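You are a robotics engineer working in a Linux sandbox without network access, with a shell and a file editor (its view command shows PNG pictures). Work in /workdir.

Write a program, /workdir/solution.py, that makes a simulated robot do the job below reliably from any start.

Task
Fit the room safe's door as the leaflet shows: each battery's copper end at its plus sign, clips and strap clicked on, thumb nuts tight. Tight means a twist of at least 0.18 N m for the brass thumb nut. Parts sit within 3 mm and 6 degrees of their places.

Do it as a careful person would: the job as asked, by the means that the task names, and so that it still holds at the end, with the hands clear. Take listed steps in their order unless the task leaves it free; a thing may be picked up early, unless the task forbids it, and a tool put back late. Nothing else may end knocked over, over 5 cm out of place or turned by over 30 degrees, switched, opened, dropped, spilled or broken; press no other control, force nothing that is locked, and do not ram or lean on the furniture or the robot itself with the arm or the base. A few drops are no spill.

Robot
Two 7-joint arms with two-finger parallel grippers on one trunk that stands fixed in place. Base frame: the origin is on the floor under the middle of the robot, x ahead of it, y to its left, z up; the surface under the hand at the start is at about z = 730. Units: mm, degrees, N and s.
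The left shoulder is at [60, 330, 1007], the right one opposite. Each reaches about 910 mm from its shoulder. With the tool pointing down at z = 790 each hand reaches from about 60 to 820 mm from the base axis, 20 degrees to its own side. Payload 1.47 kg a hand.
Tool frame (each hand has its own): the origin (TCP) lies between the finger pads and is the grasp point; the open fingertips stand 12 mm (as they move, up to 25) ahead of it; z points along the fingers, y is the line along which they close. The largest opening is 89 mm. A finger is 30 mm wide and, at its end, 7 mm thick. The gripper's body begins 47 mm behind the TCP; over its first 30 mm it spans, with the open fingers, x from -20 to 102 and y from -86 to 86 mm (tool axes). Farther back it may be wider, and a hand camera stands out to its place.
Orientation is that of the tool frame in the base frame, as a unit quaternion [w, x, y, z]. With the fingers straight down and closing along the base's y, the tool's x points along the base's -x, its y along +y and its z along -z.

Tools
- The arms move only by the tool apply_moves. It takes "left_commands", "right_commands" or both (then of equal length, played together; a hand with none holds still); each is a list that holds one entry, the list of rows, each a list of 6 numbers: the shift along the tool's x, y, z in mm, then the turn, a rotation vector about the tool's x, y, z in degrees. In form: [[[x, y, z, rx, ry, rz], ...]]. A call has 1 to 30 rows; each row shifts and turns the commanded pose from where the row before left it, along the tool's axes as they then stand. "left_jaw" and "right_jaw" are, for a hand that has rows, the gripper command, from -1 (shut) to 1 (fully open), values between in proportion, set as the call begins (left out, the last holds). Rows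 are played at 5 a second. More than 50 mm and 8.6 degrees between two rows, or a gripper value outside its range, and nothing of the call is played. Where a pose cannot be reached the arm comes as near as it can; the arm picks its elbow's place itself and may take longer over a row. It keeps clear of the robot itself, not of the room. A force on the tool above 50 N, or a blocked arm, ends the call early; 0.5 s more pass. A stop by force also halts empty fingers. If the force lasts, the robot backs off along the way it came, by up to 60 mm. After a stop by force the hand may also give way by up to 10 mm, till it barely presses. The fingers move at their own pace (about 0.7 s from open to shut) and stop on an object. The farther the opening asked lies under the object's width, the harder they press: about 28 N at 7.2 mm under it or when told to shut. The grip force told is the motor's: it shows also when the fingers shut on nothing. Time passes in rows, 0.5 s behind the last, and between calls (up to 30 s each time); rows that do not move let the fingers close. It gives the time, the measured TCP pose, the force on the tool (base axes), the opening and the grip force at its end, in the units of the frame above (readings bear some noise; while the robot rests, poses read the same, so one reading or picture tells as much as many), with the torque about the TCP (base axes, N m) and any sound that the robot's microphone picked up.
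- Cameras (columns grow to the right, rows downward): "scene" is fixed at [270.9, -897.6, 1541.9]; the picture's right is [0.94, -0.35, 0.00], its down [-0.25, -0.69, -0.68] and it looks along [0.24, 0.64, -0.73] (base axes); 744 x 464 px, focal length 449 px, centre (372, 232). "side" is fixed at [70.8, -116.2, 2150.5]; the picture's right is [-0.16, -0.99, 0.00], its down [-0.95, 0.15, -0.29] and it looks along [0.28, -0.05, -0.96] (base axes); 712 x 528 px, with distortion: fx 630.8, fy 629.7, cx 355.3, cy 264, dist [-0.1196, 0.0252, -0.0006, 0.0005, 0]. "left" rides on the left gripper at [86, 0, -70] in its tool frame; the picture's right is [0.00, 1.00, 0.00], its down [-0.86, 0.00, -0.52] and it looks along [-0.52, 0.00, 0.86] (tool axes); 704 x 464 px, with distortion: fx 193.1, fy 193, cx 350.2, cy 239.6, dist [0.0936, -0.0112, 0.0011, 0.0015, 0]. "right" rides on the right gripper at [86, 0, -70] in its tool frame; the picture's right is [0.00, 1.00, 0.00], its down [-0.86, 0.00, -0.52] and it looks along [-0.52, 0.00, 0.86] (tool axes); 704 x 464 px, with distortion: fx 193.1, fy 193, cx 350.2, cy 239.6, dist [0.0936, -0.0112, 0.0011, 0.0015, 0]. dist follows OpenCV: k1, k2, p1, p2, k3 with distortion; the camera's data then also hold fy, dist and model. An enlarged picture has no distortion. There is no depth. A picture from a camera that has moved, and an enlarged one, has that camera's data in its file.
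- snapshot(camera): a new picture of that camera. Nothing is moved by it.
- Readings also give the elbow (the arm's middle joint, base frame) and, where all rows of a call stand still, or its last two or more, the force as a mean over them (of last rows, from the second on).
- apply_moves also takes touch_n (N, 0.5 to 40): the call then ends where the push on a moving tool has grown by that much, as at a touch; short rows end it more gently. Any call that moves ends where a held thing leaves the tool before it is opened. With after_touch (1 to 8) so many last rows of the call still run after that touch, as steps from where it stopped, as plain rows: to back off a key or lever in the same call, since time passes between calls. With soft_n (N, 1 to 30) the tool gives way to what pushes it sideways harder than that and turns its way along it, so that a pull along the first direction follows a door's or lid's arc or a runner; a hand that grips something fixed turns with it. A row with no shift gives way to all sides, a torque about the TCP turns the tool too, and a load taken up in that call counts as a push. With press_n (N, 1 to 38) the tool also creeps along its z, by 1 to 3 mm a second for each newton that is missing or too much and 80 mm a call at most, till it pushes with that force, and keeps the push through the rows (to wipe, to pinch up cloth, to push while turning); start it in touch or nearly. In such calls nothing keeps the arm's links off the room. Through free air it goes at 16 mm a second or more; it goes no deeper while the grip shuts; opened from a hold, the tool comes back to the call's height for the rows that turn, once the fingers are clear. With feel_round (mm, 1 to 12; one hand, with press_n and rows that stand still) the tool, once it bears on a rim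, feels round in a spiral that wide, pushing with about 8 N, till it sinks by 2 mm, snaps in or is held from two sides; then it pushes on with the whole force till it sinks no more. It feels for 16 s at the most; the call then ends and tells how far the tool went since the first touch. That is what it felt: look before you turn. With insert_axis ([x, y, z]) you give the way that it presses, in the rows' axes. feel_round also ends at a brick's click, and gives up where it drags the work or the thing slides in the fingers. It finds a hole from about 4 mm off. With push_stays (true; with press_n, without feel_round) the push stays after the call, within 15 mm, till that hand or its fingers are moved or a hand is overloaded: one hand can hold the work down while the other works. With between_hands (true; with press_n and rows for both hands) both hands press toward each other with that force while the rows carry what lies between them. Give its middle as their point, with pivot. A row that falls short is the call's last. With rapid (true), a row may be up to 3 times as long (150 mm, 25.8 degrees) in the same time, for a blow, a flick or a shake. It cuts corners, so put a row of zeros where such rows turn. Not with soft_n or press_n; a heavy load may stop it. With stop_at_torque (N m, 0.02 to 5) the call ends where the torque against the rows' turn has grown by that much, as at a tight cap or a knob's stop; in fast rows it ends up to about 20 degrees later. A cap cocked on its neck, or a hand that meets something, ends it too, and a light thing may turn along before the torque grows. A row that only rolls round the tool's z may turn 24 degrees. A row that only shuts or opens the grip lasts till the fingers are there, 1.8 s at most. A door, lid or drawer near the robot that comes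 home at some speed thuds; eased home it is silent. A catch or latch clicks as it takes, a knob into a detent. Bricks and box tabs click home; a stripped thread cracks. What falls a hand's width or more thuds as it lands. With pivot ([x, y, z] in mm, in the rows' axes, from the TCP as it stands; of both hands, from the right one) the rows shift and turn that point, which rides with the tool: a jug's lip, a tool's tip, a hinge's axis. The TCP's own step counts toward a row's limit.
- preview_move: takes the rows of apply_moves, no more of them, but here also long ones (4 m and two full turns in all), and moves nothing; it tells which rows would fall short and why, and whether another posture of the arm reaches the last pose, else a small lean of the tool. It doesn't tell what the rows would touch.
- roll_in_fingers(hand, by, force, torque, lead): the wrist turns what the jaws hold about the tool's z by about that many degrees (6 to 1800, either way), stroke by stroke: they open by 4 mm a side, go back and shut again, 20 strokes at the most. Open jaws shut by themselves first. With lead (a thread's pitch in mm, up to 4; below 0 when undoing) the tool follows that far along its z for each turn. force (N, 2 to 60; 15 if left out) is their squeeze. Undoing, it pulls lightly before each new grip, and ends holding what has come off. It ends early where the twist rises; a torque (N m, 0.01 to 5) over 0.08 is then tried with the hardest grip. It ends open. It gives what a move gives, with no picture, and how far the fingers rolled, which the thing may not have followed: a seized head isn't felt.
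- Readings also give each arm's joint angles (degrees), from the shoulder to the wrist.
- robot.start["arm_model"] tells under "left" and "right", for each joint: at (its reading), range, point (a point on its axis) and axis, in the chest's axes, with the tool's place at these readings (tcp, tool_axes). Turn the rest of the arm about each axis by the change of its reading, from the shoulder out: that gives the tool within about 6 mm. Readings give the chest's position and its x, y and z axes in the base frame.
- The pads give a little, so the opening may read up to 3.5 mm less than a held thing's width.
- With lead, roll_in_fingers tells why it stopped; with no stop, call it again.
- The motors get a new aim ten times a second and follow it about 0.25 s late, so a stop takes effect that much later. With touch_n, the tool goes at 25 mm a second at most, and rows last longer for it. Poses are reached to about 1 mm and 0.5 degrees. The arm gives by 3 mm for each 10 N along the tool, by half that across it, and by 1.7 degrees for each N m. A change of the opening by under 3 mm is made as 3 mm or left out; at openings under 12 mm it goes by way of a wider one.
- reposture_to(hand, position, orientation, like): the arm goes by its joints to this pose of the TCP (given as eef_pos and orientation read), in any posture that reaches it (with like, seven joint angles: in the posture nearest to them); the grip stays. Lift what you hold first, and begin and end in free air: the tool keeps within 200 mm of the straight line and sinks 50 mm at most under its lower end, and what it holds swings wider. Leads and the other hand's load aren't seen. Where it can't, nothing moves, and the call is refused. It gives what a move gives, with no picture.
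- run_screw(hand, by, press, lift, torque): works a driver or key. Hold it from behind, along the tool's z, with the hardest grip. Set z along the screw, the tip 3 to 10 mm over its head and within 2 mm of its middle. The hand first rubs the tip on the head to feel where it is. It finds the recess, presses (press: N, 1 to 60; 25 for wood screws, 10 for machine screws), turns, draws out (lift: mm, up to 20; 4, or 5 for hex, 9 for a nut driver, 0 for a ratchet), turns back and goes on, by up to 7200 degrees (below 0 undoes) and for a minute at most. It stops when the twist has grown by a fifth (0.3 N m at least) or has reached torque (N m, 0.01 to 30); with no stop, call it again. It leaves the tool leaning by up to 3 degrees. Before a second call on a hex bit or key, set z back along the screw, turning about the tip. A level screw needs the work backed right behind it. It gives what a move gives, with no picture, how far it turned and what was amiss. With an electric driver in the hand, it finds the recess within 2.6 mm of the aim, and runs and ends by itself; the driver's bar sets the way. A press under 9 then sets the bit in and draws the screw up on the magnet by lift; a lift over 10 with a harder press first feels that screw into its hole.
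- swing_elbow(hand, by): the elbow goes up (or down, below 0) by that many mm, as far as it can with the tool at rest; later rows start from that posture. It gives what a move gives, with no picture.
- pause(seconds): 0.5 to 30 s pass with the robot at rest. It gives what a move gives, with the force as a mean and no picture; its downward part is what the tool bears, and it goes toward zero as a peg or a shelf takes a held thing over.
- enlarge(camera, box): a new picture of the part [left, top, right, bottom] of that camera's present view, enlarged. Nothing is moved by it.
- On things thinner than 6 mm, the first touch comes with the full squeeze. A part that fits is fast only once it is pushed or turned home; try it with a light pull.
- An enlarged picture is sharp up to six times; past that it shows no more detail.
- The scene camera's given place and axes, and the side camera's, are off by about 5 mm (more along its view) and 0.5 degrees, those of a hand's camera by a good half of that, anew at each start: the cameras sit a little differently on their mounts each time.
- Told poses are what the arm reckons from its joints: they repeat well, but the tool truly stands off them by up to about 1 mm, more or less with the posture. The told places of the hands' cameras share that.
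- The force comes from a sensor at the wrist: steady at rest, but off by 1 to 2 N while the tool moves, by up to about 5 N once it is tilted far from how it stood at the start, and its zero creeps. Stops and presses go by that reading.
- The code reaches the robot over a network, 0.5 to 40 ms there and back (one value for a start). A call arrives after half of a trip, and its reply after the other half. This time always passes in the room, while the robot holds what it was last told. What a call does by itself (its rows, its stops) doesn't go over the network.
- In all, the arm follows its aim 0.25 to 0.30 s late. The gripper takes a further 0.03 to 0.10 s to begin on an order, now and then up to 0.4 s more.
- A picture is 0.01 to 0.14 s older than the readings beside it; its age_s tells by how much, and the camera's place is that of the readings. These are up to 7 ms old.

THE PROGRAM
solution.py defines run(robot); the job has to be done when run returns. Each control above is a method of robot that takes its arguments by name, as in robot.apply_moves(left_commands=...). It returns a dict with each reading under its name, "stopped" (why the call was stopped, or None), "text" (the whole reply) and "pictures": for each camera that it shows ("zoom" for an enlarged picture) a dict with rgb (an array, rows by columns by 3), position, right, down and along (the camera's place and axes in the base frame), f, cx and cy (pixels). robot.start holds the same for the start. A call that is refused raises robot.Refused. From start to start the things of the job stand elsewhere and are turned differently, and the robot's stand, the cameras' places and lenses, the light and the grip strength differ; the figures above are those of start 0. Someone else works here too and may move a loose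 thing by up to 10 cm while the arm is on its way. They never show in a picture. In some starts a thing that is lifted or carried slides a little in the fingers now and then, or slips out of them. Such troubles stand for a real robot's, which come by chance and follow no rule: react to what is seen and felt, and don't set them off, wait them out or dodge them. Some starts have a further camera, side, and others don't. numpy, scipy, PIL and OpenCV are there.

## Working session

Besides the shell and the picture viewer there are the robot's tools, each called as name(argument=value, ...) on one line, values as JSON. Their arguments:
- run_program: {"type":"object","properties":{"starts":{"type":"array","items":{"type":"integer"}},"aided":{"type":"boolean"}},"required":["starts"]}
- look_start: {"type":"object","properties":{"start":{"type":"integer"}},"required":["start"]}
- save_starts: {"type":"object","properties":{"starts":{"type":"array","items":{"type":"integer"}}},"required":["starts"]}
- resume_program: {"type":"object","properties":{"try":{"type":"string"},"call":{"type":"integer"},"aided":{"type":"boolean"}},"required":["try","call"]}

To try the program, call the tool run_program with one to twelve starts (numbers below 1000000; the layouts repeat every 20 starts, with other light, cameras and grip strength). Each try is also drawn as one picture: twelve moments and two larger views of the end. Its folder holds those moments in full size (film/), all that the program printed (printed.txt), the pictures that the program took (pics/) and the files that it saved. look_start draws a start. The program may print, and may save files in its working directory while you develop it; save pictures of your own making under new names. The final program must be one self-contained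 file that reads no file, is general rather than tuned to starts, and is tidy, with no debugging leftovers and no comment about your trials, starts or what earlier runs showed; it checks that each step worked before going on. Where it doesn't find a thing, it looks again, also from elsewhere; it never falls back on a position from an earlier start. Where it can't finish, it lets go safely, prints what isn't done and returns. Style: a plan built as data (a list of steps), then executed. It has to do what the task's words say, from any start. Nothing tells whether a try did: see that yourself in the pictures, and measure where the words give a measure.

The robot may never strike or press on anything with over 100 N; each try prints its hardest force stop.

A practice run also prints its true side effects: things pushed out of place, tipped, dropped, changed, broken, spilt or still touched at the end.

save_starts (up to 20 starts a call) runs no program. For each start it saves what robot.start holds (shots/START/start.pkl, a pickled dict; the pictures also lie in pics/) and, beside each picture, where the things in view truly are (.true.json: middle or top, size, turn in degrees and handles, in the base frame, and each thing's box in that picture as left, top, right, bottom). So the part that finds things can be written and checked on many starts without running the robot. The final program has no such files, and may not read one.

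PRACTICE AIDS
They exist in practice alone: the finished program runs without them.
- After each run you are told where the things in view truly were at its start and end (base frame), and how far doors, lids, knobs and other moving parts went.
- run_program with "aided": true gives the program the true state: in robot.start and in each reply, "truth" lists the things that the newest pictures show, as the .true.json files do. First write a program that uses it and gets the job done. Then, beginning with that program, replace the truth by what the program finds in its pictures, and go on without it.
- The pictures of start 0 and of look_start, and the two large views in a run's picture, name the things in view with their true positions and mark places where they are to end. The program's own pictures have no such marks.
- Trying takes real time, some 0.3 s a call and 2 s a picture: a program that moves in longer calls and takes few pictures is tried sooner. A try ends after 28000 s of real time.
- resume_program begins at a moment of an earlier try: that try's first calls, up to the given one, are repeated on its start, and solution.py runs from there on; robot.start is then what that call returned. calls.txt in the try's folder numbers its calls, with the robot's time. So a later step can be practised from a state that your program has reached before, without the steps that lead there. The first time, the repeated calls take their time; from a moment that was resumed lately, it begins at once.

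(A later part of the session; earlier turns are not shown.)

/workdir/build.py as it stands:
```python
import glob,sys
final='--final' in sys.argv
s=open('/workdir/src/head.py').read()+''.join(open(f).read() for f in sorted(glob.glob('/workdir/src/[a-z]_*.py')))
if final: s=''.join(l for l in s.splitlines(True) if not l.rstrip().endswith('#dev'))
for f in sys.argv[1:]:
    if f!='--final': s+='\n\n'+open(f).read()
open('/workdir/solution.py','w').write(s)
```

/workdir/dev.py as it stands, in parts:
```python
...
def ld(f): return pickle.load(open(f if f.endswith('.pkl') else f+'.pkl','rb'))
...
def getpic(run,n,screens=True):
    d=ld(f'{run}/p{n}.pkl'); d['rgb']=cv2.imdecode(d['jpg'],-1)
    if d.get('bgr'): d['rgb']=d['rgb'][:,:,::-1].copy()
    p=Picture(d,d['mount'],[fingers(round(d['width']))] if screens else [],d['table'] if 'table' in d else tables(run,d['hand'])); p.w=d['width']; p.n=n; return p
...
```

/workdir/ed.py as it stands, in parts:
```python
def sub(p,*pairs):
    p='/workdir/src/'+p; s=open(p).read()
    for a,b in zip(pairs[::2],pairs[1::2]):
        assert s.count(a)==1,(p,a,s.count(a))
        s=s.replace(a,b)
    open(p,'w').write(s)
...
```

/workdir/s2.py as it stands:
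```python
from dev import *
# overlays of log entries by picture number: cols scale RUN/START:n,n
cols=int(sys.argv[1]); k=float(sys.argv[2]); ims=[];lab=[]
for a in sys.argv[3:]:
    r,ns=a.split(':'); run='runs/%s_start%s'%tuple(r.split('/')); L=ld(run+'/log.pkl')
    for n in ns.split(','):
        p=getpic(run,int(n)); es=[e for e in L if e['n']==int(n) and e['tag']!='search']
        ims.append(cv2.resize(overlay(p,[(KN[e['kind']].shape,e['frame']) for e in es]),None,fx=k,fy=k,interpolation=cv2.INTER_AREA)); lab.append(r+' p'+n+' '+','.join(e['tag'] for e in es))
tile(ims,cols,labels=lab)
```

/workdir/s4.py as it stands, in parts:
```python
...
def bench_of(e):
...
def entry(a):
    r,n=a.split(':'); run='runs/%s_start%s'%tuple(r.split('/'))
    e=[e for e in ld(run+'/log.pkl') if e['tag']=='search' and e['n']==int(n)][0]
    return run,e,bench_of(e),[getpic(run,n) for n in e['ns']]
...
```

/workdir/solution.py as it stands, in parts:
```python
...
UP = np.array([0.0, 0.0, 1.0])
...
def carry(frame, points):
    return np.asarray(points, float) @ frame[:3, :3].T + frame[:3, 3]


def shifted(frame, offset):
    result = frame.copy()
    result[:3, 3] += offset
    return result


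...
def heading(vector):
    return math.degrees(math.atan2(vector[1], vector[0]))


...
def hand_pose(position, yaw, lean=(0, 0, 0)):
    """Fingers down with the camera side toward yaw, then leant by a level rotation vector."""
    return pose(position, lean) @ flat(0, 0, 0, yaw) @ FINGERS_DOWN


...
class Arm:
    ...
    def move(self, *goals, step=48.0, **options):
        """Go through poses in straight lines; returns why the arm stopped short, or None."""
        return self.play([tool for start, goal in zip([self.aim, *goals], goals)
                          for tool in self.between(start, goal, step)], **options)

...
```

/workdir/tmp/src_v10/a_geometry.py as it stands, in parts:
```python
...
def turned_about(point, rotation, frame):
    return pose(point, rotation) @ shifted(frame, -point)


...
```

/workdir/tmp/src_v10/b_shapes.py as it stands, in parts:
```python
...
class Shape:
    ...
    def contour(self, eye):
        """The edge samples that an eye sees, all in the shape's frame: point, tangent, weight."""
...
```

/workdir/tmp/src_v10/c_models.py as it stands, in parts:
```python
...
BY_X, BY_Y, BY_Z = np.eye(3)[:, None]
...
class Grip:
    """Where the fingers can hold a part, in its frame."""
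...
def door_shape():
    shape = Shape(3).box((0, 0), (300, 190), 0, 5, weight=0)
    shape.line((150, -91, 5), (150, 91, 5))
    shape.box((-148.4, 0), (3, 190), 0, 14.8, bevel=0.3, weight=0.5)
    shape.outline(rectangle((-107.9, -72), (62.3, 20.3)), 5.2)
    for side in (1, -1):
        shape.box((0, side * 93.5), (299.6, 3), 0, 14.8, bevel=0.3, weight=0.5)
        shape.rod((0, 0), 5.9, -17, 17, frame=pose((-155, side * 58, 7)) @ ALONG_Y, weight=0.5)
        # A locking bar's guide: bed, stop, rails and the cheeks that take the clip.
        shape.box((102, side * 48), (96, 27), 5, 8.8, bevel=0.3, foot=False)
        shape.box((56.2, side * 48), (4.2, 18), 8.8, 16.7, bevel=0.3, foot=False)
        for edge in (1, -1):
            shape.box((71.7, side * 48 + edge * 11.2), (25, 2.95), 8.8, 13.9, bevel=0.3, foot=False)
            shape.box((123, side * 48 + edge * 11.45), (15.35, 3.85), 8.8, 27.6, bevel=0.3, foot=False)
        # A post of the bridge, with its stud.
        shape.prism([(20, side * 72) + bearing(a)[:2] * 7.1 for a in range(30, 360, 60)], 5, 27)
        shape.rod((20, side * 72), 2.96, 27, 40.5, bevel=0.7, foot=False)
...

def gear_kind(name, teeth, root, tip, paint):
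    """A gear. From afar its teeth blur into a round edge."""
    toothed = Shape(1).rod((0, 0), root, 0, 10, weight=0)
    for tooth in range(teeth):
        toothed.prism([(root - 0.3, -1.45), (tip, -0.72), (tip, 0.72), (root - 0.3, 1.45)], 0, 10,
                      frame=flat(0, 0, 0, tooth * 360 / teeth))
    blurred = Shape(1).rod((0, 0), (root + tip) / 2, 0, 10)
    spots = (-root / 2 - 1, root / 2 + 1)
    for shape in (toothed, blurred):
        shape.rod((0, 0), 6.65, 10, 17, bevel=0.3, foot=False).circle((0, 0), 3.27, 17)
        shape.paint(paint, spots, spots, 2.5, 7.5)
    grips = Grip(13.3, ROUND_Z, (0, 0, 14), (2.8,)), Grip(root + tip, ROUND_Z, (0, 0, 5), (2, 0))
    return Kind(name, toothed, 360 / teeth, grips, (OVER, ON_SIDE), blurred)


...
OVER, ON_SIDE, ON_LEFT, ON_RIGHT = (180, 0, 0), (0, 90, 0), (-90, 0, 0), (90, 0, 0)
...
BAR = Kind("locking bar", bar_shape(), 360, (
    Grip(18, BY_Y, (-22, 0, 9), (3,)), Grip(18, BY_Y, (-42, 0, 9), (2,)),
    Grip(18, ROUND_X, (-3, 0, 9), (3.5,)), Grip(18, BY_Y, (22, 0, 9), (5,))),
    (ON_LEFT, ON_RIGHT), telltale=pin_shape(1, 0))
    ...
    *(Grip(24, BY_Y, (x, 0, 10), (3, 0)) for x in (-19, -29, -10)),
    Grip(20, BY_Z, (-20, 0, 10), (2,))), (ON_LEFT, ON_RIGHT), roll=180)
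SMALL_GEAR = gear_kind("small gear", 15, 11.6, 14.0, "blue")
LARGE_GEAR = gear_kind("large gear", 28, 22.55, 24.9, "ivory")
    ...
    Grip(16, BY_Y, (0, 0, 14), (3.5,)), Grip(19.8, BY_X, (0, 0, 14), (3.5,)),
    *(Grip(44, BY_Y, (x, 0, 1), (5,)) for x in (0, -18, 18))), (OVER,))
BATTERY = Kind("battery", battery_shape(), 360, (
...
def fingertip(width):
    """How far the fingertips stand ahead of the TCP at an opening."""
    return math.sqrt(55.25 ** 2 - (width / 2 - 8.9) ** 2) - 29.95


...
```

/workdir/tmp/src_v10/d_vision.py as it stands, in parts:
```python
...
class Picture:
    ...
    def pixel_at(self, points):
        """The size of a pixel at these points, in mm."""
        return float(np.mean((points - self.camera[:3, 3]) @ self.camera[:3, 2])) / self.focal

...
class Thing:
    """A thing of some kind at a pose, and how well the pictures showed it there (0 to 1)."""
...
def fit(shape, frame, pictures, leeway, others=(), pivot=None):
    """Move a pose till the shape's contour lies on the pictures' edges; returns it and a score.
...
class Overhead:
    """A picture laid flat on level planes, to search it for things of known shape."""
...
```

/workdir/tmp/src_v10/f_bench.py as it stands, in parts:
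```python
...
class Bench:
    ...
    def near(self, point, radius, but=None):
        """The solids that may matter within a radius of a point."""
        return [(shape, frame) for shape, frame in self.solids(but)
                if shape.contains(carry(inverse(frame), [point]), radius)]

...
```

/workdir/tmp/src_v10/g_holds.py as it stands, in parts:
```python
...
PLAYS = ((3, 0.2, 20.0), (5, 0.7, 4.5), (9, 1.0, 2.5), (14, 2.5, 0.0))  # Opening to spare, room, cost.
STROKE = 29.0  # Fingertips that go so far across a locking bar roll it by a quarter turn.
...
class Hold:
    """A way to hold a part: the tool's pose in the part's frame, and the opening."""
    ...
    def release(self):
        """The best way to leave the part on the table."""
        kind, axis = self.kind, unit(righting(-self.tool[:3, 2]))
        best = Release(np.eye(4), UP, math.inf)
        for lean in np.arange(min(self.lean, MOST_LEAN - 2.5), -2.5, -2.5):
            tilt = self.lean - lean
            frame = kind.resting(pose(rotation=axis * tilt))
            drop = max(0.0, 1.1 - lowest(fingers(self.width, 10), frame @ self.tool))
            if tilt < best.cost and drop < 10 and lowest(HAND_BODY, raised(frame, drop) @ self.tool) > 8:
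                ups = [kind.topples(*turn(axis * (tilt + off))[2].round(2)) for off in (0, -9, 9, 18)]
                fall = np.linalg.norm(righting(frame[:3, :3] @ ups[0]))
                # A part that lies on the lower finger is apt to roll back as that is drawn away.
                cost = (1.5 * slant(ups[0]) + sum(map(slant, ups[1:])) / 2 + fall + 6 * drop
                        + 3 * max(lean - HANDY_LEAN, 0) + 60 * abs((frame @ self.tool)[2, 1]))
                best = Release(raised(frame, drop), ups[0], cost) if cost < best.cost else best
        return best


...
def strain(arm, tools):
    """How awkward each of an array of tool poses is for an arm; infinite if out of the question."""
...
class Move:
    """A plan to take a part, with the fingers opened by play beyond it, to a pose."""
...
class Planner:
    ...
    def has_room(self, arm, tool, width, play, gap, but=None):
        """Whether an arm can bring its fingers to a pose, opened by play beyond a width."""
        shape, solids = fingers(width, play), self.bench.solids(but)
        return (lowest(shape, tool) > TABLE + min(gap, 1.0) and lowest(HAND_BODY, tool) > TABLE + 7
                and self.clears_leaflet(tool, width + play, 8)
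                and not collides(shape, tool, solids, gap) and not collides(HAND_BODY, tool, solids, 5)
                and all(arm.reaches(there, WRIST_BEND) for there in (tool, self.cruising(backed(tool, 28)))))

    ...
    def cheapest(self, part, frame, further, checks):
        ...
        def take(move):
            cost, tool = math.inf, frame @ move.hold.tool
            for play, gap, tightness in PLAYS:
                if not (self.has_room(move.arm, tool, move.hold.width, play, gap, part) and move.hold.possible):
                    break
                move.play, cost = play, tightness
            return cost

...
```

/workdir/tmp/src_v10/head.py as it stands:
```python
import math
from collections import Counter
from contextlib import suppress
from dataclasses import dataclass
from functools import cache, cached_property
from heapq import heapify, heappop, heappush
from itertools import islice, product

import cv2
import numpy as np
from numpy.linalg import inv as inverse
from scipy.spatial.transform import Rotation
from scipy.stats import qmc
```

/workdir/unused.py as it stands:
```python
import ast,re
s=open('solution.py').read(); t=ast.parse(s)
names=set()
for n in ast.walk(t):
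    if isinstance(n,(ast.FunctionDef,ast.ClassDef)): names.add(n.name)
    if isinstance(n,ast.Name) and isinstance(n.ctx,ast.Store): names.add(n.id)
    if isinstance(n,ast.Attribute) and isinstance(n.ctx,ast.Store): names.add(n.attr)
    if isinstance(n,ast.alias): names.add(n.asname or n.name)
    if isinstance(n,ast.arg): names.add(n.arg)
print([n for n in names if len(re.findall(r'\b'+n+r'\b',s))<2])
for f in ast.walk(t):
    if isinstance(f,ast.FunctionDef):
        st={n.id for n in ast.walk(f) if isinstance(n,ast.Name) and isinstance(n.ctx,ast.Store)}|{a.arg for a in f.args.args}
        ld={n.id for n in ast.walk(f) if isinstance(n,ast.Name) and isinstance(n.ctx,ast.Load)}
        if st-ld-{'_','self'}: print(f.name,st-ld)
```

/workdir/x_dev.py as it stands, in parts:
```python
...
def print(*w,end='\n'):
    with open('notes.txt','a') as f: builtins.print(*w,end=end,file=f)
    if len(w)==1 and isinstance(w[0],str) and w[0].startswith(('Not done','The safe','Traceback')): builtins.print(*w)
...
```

```bash
cd /workdir && python - <<'E'
from ed import *
sub('c_models.py',
'def gear_kind(name, teeth, root, tip, paint):','def gear_kind(name, teeth, root, tip, paint, *falls):',
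'grips, (OVER, ON_SIDE), blurred)','grips, (OVER, ON_SIDE, *falls), blurred)',
'11.6, 14.0, "blue")','11.6, 14.0, "blue", (0, 130, 0))',
'for x in (0, -18, 18))), (OVER,))','for x in (0, -18, 18))), (OVER, (130, 0, 0), (-137, 0, 0)))',
'(ON_LEFT, ON_RIGHT), roll=180)','(ON_LEFT, ON_RIGHT, (0, -90, 0)), roll=180)')
E
python build.py; cat > t35.py <<'E'
from s4 import *
import glob
rows=[]
for run in sorted(glob.glob('runs/02[1-4]_start*')):
    if not os.path.exists(run+'/log.pkl'): continue
    for e in ld(run+'/log.pkl'):
        if e['tag'] in('see','seated') and e['kind']=='locking bar':
            B=bench_of(e); p=getpic(run,e['n']); t=Thing(BAR,e['frame']); others=B.near(t.middle,120); o=Overhead(p,2,others)
            tell=lambda t:(round(fit(BAR.telltale,t.frame,[p],(1,1,1,.3,.3,1),others)[1],2) if len(p.contour(BAR.telltale,t.frame,others)[0])>=12 else None)
            rolled=[Thing(BAR,t.frame@turned_about(np.array([0,0,9.]),(a,0,0),np.eye(4))) for a in (90,-90)]
            rows.append((tell(t),run[5:].replace('_start','/'),e['n'],e['tag'],round(t.tilt),round(p.pixel_at(t.middle),2),[tell(r) for r in rolled]))
rows.sort(key=lambda r:r[0] or -1)
print(len(rows)); [print(r) for r in rows[:26]]; print(np.percentile([r[0] for r in rows if r[0]],(10,50,90)),np.percentile([x for r in rows for x in r[6] if x is not None],(10,50,90,99)))
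E
OMP_NUM_THREADS=1 python t35.py; OMP_NUM_THREADS=1 python s4.py 024/9:44 | cut -c1-160
```

```text
213
(0.0, '022/68', 213, 'seated', 1, 0.44, [0.32, 0.0])
(None, '023/1', 47, 'see', 169, 0.32, [0.22, None])
(0.0, '024/4', 30, 'see', 0, 0.3, [0.0, 0.0])
(0.06, '022/68', 207, 'see', 0, 0.31, [0.54, 0.01])
(0.08, '022/68', 119, 'see', 0, 0.31, [0.44, 0.0])
(0.09, '022/66', 17, 'see', 0, 0.32, [0.16, 0.23])
(0.1, '022/68', 211, 'seated', 1, 0.32, [None, 0.0])
(0.29, '023/1', 75, 'see', 90, 0.22, [0.27, None])
(0.34, '021/42', 128, 'seated', 1, 0.57, [None, None])
(0.34, '023/1', 103, 'see', 93, 0.22, [0.0, None])
(0.35, '021/40', 16, 'seated', 0, 0.33, [None, None])
(0.35, '021/58', 91, 'seated', 0, 0.6, [None, None])
(0.35, '022/64', 54, 'seated', 1, 0.56, [None, None])
(0.35, '024/5', 29, 'seated', 0, 0.33, [0.0, None])
(0.36, '021/47', 17, 'see', 0, 0.31, [0.06, 0.0])
(0.37, '021/53', 12, 'see', 0, 0.3, [0.01, 0.0])
(0.37, '022/64', 21, 'seated', 1, 0.31, [0.0, 0.01])
(0.37, '024/6', 12, 'see', 0, 0.31, [0.0, 0.0])
(0.38, '022/64', 125, 'seated', 1, 0.56, [None, None])
(0.38, '023/1', 12, 'see', 0, 0.3, [0.0, 0.0])
(0.39, '022/68', 313, 'seated', 0, 0.43, [0.36, None])
(0.39, '022/70', 134, 'seated', 1, 0.59, [None, None])
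(0.39, '023/1', 20, 'see', 90, 0.22, [0.05, None])
(0.39, '024/4', 42, 'seated', 1, 0.57, [0.0, 0.06])
(0.4, '022/66', 118, 'seated', 2, 0.59, [None, None])
(0.4, '022/68', 301, 'seated', 0, 0.44, [0.29, None])
[0.4  0.61 0.87] [0.   0.   0.06 0.32]
024/9:44 17s  circuit board [(0.39, ([382.,  30., 742.]), 137), (0.25, ([379.,  29., 742.]), 130), (0.23, ([382.,  30., 741.]), 138)]
```

```bash
cd /workdir && for s in 4 6 9; do grep -B2 -A2 "isn't where" runs/024_start$s/notes.txt | cut -c1-170; echo; done; grep -A3 "p17\]" runs/022_start66/printed.txt | cut -c1-150; python s2.py 2 0.7 024/4:30 022/66:17 024/6:12 024/9:12
```

```text
TUMBLE locking bar right 18 0 tilt 78.0 drop 44
  [p30]  see locking bar 0.01 [ 0.89 -0.51  0.02] [-0.  -0.   0.9]
second locking bar: the locking bar isn't where it was
STEP second locking bar 237.5
  [p31]  [p32]  identify locking bar [(0.54, array([ 585., -661.,  746.]), 0), (0.49, array([ 583., -662.,  743.]), 0), (0.3, array([ 585., -661.,  746.]), 5)]

  elbow ([201.9, 190.1, 1228.0], [34.8, 33.8, 40.3, 108.9, -28.5, 37.7, -1.5]) [ 115.96  160.76 1245.26] [165.9, 177.0, 1240.0] [48.3, 29.2, 25.0, 109.8, -14.1, 34.7, -10
  [p12]  see locking bar 0.16 [ 4.33 -1.18 -0.03] [-0.   -0.   -0.98]
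first locking bar: the locking bar isn't where it was
STEP first locking bar 75.6
  [p13]  [p14]  identify locking bar [(0.68, array([ 237., -268.,  745.]), 0), (0.29, array([ 237., -268.,  745.]), 0), (0.24, array([ 237., -268.,  732.]), 178)]

TUMBLE locking bar right 18 0 tilt 78.0 drop 44
  [p12]  see locking bar 0.17 [-0.59  5.8  -0.  ] [-0.01  0.   -6.18]
first locking bar: the locking bar isn't where it was
STEP first locking bar 65.0
  [p13]  [p14]  identify locking bar [(0.57, array([ 346., -340.,  745.]), 0), (0.44, array([ 343., -340.,  743.]), 0), (0.37, array([ 352., -340.,  739.]), 90)]

  [p17]  see locking bar 0.23 [-2.92  3.37 -0.01] [-0.   -0.    0.64]
second locking bar: the locking bar isn't where it was
STEP second locking bar 93.1
  [p18]  [p19]  identify locking bar [(0.12, array([ 696., -742.,  739.]), 90), (0.12, array([ 702., -741.,  746.]), 0), (0.09, array([ 570., -755.,  
```

View /workdir/tmp/m.png

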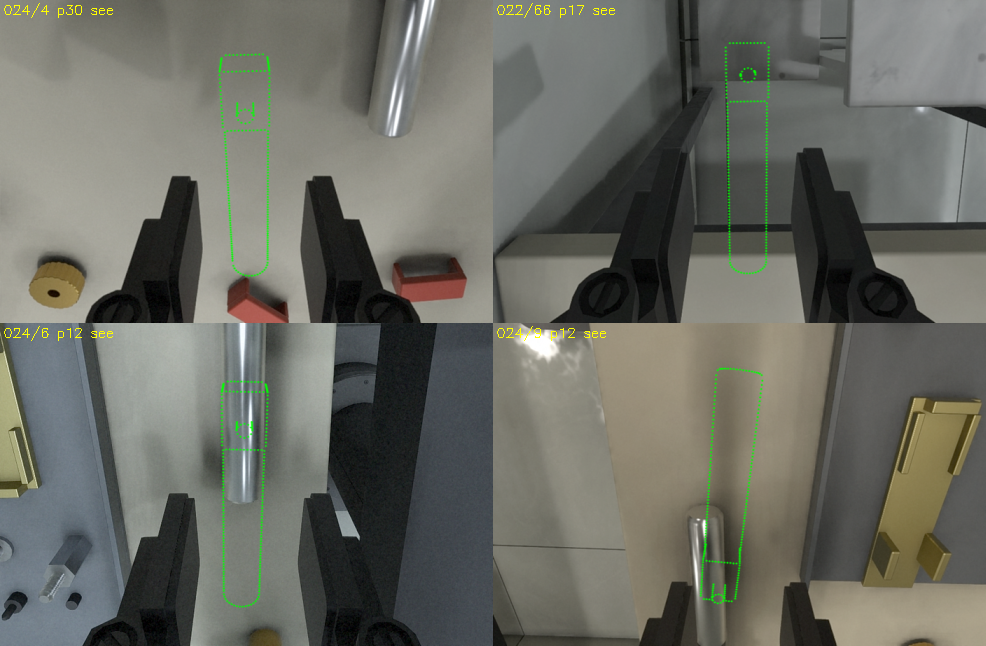

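```bash
cd /workdir && python build.py --final && awk 'length>110 {print FILENAME": "FNR": "$0}' solution.py; python unused.py; head -30 t3.py; cat dev.py | head -20
```

```text
solution.py: 577:     *(Grip(width, line, (0, y, 7.7), (2, -3)) for width, line in ((15.3, BY_X), (15.4, BY_Z)) for y in (-15, 15))),
solution.py: 1041:         return min(1.0, 0.3 + 2 * fit(feature, thing.frame, [picture], (1, 1, 1, 0.3, 0.3, 1), self.others)[1])
solution.py: 1301:     turned = [Thing(kind, thing.frame @ turned_about(kind.rough.centroid, rotation.as_rotvec(degrees=True), np.eye(4)))
solution.py: 1615:                 if not (self.has_room(move.arm, tool, move.hold.width, play, gap, part) and move.hold.possible):
solution.py: 1689:             tool = hand_pose(carry(part.frame, (x, 0, 9)) + UP * (9 + fingertip(0)) - way * 7, heading(way) + back)
solution.py: 1693:                 moves.append(Move(cost, arm, part, Hold(BAR, inverse(part.frame) @ tool, 0, 0, True), goal=goal))
['__lt__', '__post_init__']
from dev import *
import time,truth
WANT=Counter({BAR:2,CLIP:2,YOKE:1,BARREL:1,MOTOR:1,SMALL_GEAR:1,LARGE_GEAR:1,BOARD:1,BATTERY:4,STRAP:1,BRIDGE:1,NUT:2})
NAME={'guide clip':'clip','worm motor':'motor','double-a battery':'battery'}
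OLD=(0,5,7,11,13,14,15,17)
def survey_pics(i):
    if i in OLD:
        FM=ld('tmp/fing.pkl')[1]; N=CAMERA_IN_TOOL; n=OLD.index(i)
        D=ld(f'runs/008_start{i}/data.pkl'); M={h:inverse(N)@inverse(FM[2*n+k])@N for k,h in enumerate(('right','left'))}
        S=[d for k,d in D.items() if k[0]=='s']; return [Picture(d,M[d['hand']],[fingers(round(d['width']))],np.median([table_colour(e['rgb']) for e in S if e['hand']==d['hand']],axis=0)) for d in S]
    return [getpic(f'runs/013_start{i}',n) for n in range(1,7)]
if __name__=='__main__':
  Bs=ld('tmp/benches.pkl')
  for i in map(int,sys.argv[1:]) if sys.argv[1:] else range(20):
    P=survey_pics(i)
    t=time.time(); B=Bench(WANT); B.find_fixtures(P); t1=time.time(); B.find_parts(P)
    err=[]
    for tr in truth.things(i):
        c=[th for th in B.loose if th.kind.name==NAME.get(tr['name'],tr['name'])]
        if c:
            th=min(c,key=lambda th:np.hypot(*(th.frame[:2,3]-tr['centre'][:2]))); err.append(np.hypot(*(th.frame[:2,3]-tr['centre'][:2])))
            if th.kind.period>90 and abs(wrap(turn_of(th.frame)[2]-tr['yaw'],th.kind.period))>3: print('yaw',tr['name'],turn_of(th.frame),tr['yaw'])
    print(i,'%.1f %.1f'%(t1-t,time.time()-t1),'door %.2f leaf %.2f rack %.2f'%(B.door.score,B.leaflet.score,B.rack.score if B.rack else 0),[k.name for k in B.lacking()],'err',np.sort(err)[-3:],'low',[(t.kind.name,round(t.score,2)) for t in sorted(B.loose,key=lambda t:t.score)[:3]],flush=True)
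    Bs[i]=[(t.kind.name,t.frame) for t in B.fixtures()+B.loose]

import glob,pickle,sys,os
_src=open('/workdir/src/head.py').read()+''.join(open(f).read() for f in sorted(glob.glob('/workdir/src/[a-z]_*.py')))
exec(compile(_src,'/workdir/solution.py','exec'))
np.set_printoptions(precision=2,suppress=True,linewidth=170)
def ld(f): return pickle.load(open(f if f.endswith('.pkl') else f+'.pkl','rb'))
def ortho(pic,frame,xr,yr,z,s=4,grid=10):
    xs=np.arange(xr[0],xr[1],1/s); ys=np.arange(yr[1],yr[0],-1/s)
    X,Y=np.meshgrid(xs,ys); P=carry(frame,np.dstack([X,Y,X*0+z]))
    im=sample(pic.rgb,pic.project(P))[:,:,::-1].copy()
    im=(255*(im/255.)**0.7).astype(np.uint8); o=im.copy()
    for x in range(-(-xr[0]//grid)*grid,xr[1],grid):
        u=int((x-xr[0])*s); cv2.line(o,(u,0),(u,im.shape[0]),(0,255,255) if x%50 else (0,0,255),1)
    for y in range(-(-yr[0]//grid)*grid,yr[1],grid):
        v=int((yr[1]-y)*s); cv2.line(o,(0,v),(im.shape[1],v),(0,255,255) if y%50 else (0,0,255),1)
    im=cv2.addWeighted(im,.75,o,.25,0)
    for x in range(-(-xr[0]//grid)*grid,xr[1],grid): cv2.putText(im,str(x),(int((x-xr[0])*s)-8,10),0,.33,(255,255,255),1)
    for y in range(-(-yr[0]//grid)*grid,yr[1],grid): cv2.putText(im,str(y),(0,int((yr[1]-y)*s)+3),0,.33,(255,255,255),1)
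    return im
def overlay(pic,items,k=1,gamma=.7,im=None):
    if im is None: im=cv2.resize((255*(pic.rgb[:,:,::-1]/255.)**gamma).astype(np.uint8),None,fx=k,fy=k,interpolation=cv2.INTER_CUBIC)
```

```bash
cd /workdir && python - <<'E'
from ed import *
sub('c_models.py',
'''    *(Grip(width, line, (0, y, 7.7), (2, -3)) for width, line in ((15.3, BY_X), (15.4, BY_Z)) for y in (-15, 15))),
    (ON_SIDE, OVER, ON_LEFT))''','''    *(Grip(15.3, line, (0, y, 7.7), (2, -3)) for line in (BY_X, BY_Z) for y in (-15, 15))),
    (ON_SIDE, OVER, ON_LEFT))''')
sub('d_vision.py',
'''        return min(1.0, 0.3 + 2 * fit(feature, thing.frame, [picture], (1, 1, 1, 0.3, 0.3, 1), self.others)[1])
''','''        _, score = fit(feature, thing.frame, [picture], (1, 1, 1, 0.3, 0.3, 1), self.others)
        return min(1.0, 0.3 + 2 * score)
''')
sub('f_bench.py',
'''    turned = [Thing(kind, thing.frame @ turned_about(kind.rough.centroid, rotation.as_rotvec(degrees=True), np.eye(4)))
              for rotation in Rotation.create_group("O")
              if np.abs(np.abs(rotation.apply(extent)) - extent).max() < 14]
''','''    turns = [rotation.as_rotvec(degrees=True) for rotation in Rotation.create_group("O")
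             if np.abs(np.abs(rotation.apply(extent)) - extent).max() < 14]
    turned = [Thing(kind, thing.frame @ turned_about(kind.rough.centroid, by, np.eye(4))) for by in turns]
''')
sub('g_holds.py',
'''            cost, tool = math.inf, frame @ move.hold.tool
            for play, gap, tightness in PLAYS:
                if not (self.has_room(move.arm, tool, move.hold.width, play, gap, part) and move.hold.possible):
''','''            cost, hold = math.inf, move.hold
            for play, gap, tightness in PLAYS:
                if not (self.has_room(move.arm, frame @ hold.tool, hold.width, play, gap, part)
                        and hold.possible):
''',
'''            tool = hand_pose(carry(part.frame, (x, 0, 9)) + UP * (9 + fingertip(0)) - way * 7, heading(way) + back)
            cost = strain(arm, tool) - x / 10 + 100 * sum(hold.width == 0 for hold in self.tried)
            if math.isfinite(cost) and all(self.has_room(arm, there, 0, 0, 2, part)
                                           for there in (tool, shifted(tool, way * STROKE))):
                moves.append(Move(cost, arm, part, Hold(BAR, inverse(part.frame) @ tool, 0, 0, True), goal=goal))
''','''            top = carry(part.frame, (x, 0, 9)) + UP * 9
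            tool = hand_pose(top + UP * fingertip(0) - way * STROKE / 4, heading(way) + back)
            cost = strain(arm, tool) - x / 10 + 100 * sum(hold.width == 0 for hold in self.tried)
            if math.isfinite(cost) and all(self.has_room(arm, there, 0, 0, 2, part)
                                           for there in (tool, shifted(tool, way * STROKE))):
                hold = Hold(BAR, inverse(part.frame) @ tool, 0, 0, True)
                moves.append(Move(cost, arm, part, hold, goal=goal))
''')
E
python build.py --final && awk 'length>110 {print FILENAME": "FNR": "$0}' solution.py; export OMP_NUM_THREADS=1; (timeout 500 python t3.py > tmp/t3.txt 2>&1 &); timeout 500 python t7.py > tmp/t7.txt 2>&1; cut -c1-330 tmp/t7.txt | head -8; grep -cE "NOFERRY|NODIRECT|ROUTE|SWEEP" tmp/t7.txt; grep -oE "^[0-9]+ [0-9]+s|[a-z]+:[^ ]*(NOFERRY|NODIRECT|ROUTE|SWEEP|SHORT)[^ ]*" tmp/t7.txt | tr '\n' ' '; sleep 100; cut -c1-170 tmp/t3.txt
```

```text
0 7s bar:r3/0/14 bar:r3/0/14 clip:r2/0/14 clip:r3/0/14 yoke:r38/10/14~ barrel:r0/0/14 motor:r4/0/14 gear:r0/0/14 gear:r0/0/14 board:r18/0/14 battery:r5/0/14 battery:r3/0/9 battery:[l25/0/9]r0/0/14 battery:[l26/0/14]r1/0/14 strap:[l14/0/14]r1/0/14 bridge:r0/0/14 nut:r0/0/14 nut:r6/0/14~
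1 2s bar:r0/0/14 bar:r1/0/14 clip:r1/0/14 clip:r2/0/14 yoke:r2/0/14 barrel:r0/0/14 motor:r3/0/14 gear:l0/0/14 gear:r0/0/14 board:l3/0/14 battery:r2/0/14 battery:r2/0/14 battery:r4/0/14 battery:l13/0/5~ strap:r3/0/14 bridge:r2/0/14 nut:r0/0/14 nut:r0/0/14
2 2s bar:r4/0/14 bar:r4/0/14 clip:r3/0/14 clip:r4/0/14 yoke:r12/0/14~ barrel:r0/0/14 motor:r6/0/9 gear:r0/0/14 gear:r0/0/14 board:l1/0/14 battery:r1/0/14 battery:r3/0/14 battery:l2/0/14 battery:r13/0/9 strap:l6/0/14 bridge:r1/0/14 nut:r0/0/14 nut:r1/0/14
3 1s bar:r3/0/14 bar:r3/0/14 clip:r3/0/14 clip:r3/0/14 yoke:r1/0/14 barrel:r0/0/14 motor:r7/0/14 gear:r0/0/14 gear:r0/0/14 board:l1/0/14 battery:l2/0/14~ battery:l7/0/9 battery:r2/0/14 battery:l7/0/9 strap:l1/0/14 bridge:r1/0/14 nut:r0/0/14 nut:r0/0/14
4 2s bar:r3/0/14 bar:r3/0/14 clip:r3/0/14 clip:r4/0/14 yoke:r0/0/14 barrel:r5/0/14 motor:l18/0/14 gear:r0/0/14 gear:r0/0/14 board:l1/0/14 battery:r2/0/14 battery:r2/0/14 battery:r4/0/9 battery:l30/0/14~ strap:l1/0/14 bridge:r1/0/14 nut:r0/0/14~ nut:r4/0/14~
5 5s bar:r2/0/14 bar:r4/0/14 clip:r2/0/14 clip:r3/0/14 yoke:r0/0/14 barrel:r0/0/14 motor:r4/0/14 gear:[l56/10/14~]r0/0/14 gear:r0/0/14 board:r10/0/14 battery:r1/0/14 battery:r1/0/14 battery:r2/0/14 battery:r3/0/9 strap:[l13/0/14]r1/0/14 bridge:r1/0/14 nut:r0/0/14 nut:r10/0/14
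6 2s bar:r4/0/14 bar:r20/0/14 clip:r2/0/14 clip:r3/0/14 yoke:r3/0/14 barrel:r0/0/14 motor:r3/0/14 gear:r0/0/14 gear:r0/0/14 board:l10/0/14 battery:l1/0/14 battery:l1/0/14 battery:r3/0/14 battery:l5/0/14 strap:l2/0/14 bridge:r1/0/14 nut:r0/0/14 nut:r0/0/14
7 6s bar:r2/0/14 bar:r2/0/14 clip:r2/0/14 clip:r3/0/14 yoke:r9/0/14 barrel:r4/0/14 motor:r31/10/14~ gear:r0/0/14 gear:r0/0/14 board:r3/0/14 battery:r0/0/14 battery:r2/0/14 battery:r7/0/9 battery:[l37/10/14]r1/0/14 strap:r8/0/14 bridge:r1/0/14 nut:r0/0/14 nut:[r28/10/14~ SHORT1]r0/0/14~
0
0 7s 1 2s 2 2s 3 1s 4 2s 5 5s 6 2s 7 6s 8 2s 9 2s 10 2s 11 4s 12 2s 13 5s 14 4s 15 4s 16 2s 17 3s 18 4s 19 4s 0 3.3 22.3 door 0.68 leaf 0.80 rack 0.63 [] err [2.14 2.37 2.44] low [('large gear', 0.61), ('locking bar', 0.64), ('motor', 0.64)]
1 3.0 22.6 door 0.67 leaf 0.74 rack 0.63 [] err [2.02 3.41 5.12] low [('locking bar', 0.44), ('motor', 0.55), ('locking bar', 0.67)]
2 2.9 22.1 door 0.72 leaf 0.84 rack 0.70 [] err [3.02 3.3  3.5 ] low [('large gear', 0.57), ('small gear', 0.61), ('locking bar', 0.64)]
3 2.7 22.3 door 0.68 leaf 0.74 rack 0.65 [] err [4.   4.21 4.41] low [('locking bar', np.float32(0.48)), ('motor', np.float32(0.5)), ('gear bridge', 0.56)]
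yaw locking bar [  0.    -0.01 113.72] 118.0
4 3.1 22.9 door 0.68 leaf 0.80 rack 0.68 [] err [2.88 3.53 4.24] low [('large gear', 0.51), ('locking bar', 0.56), ('motor', 0.64)]
5 2.9 22.2 door 0.73 leaf 0.81 rack 0.70 [] err [2.94 3.08 3.19] low [('large gear', 0.53), ('motor', 0.61), ('locking bar', 0.66)]
```

```bash
cd /workdir && python - <<'E'
from ed import *
sub('g_holds.py','+ 60 * abs((frame @ self.tool)[2, 1]))','+ 60 * abs((frame @ self.tool)[2, 1]) * (tilt > 1))')
E
python build.py --final && awk 'length>110 {print FILENAME": "FNR": "$0}' solution.py; python build.py x_dev.py; rm -rf tmp/src_v10; cp -r src tmp/src_v10
```

```text
(no output)
```

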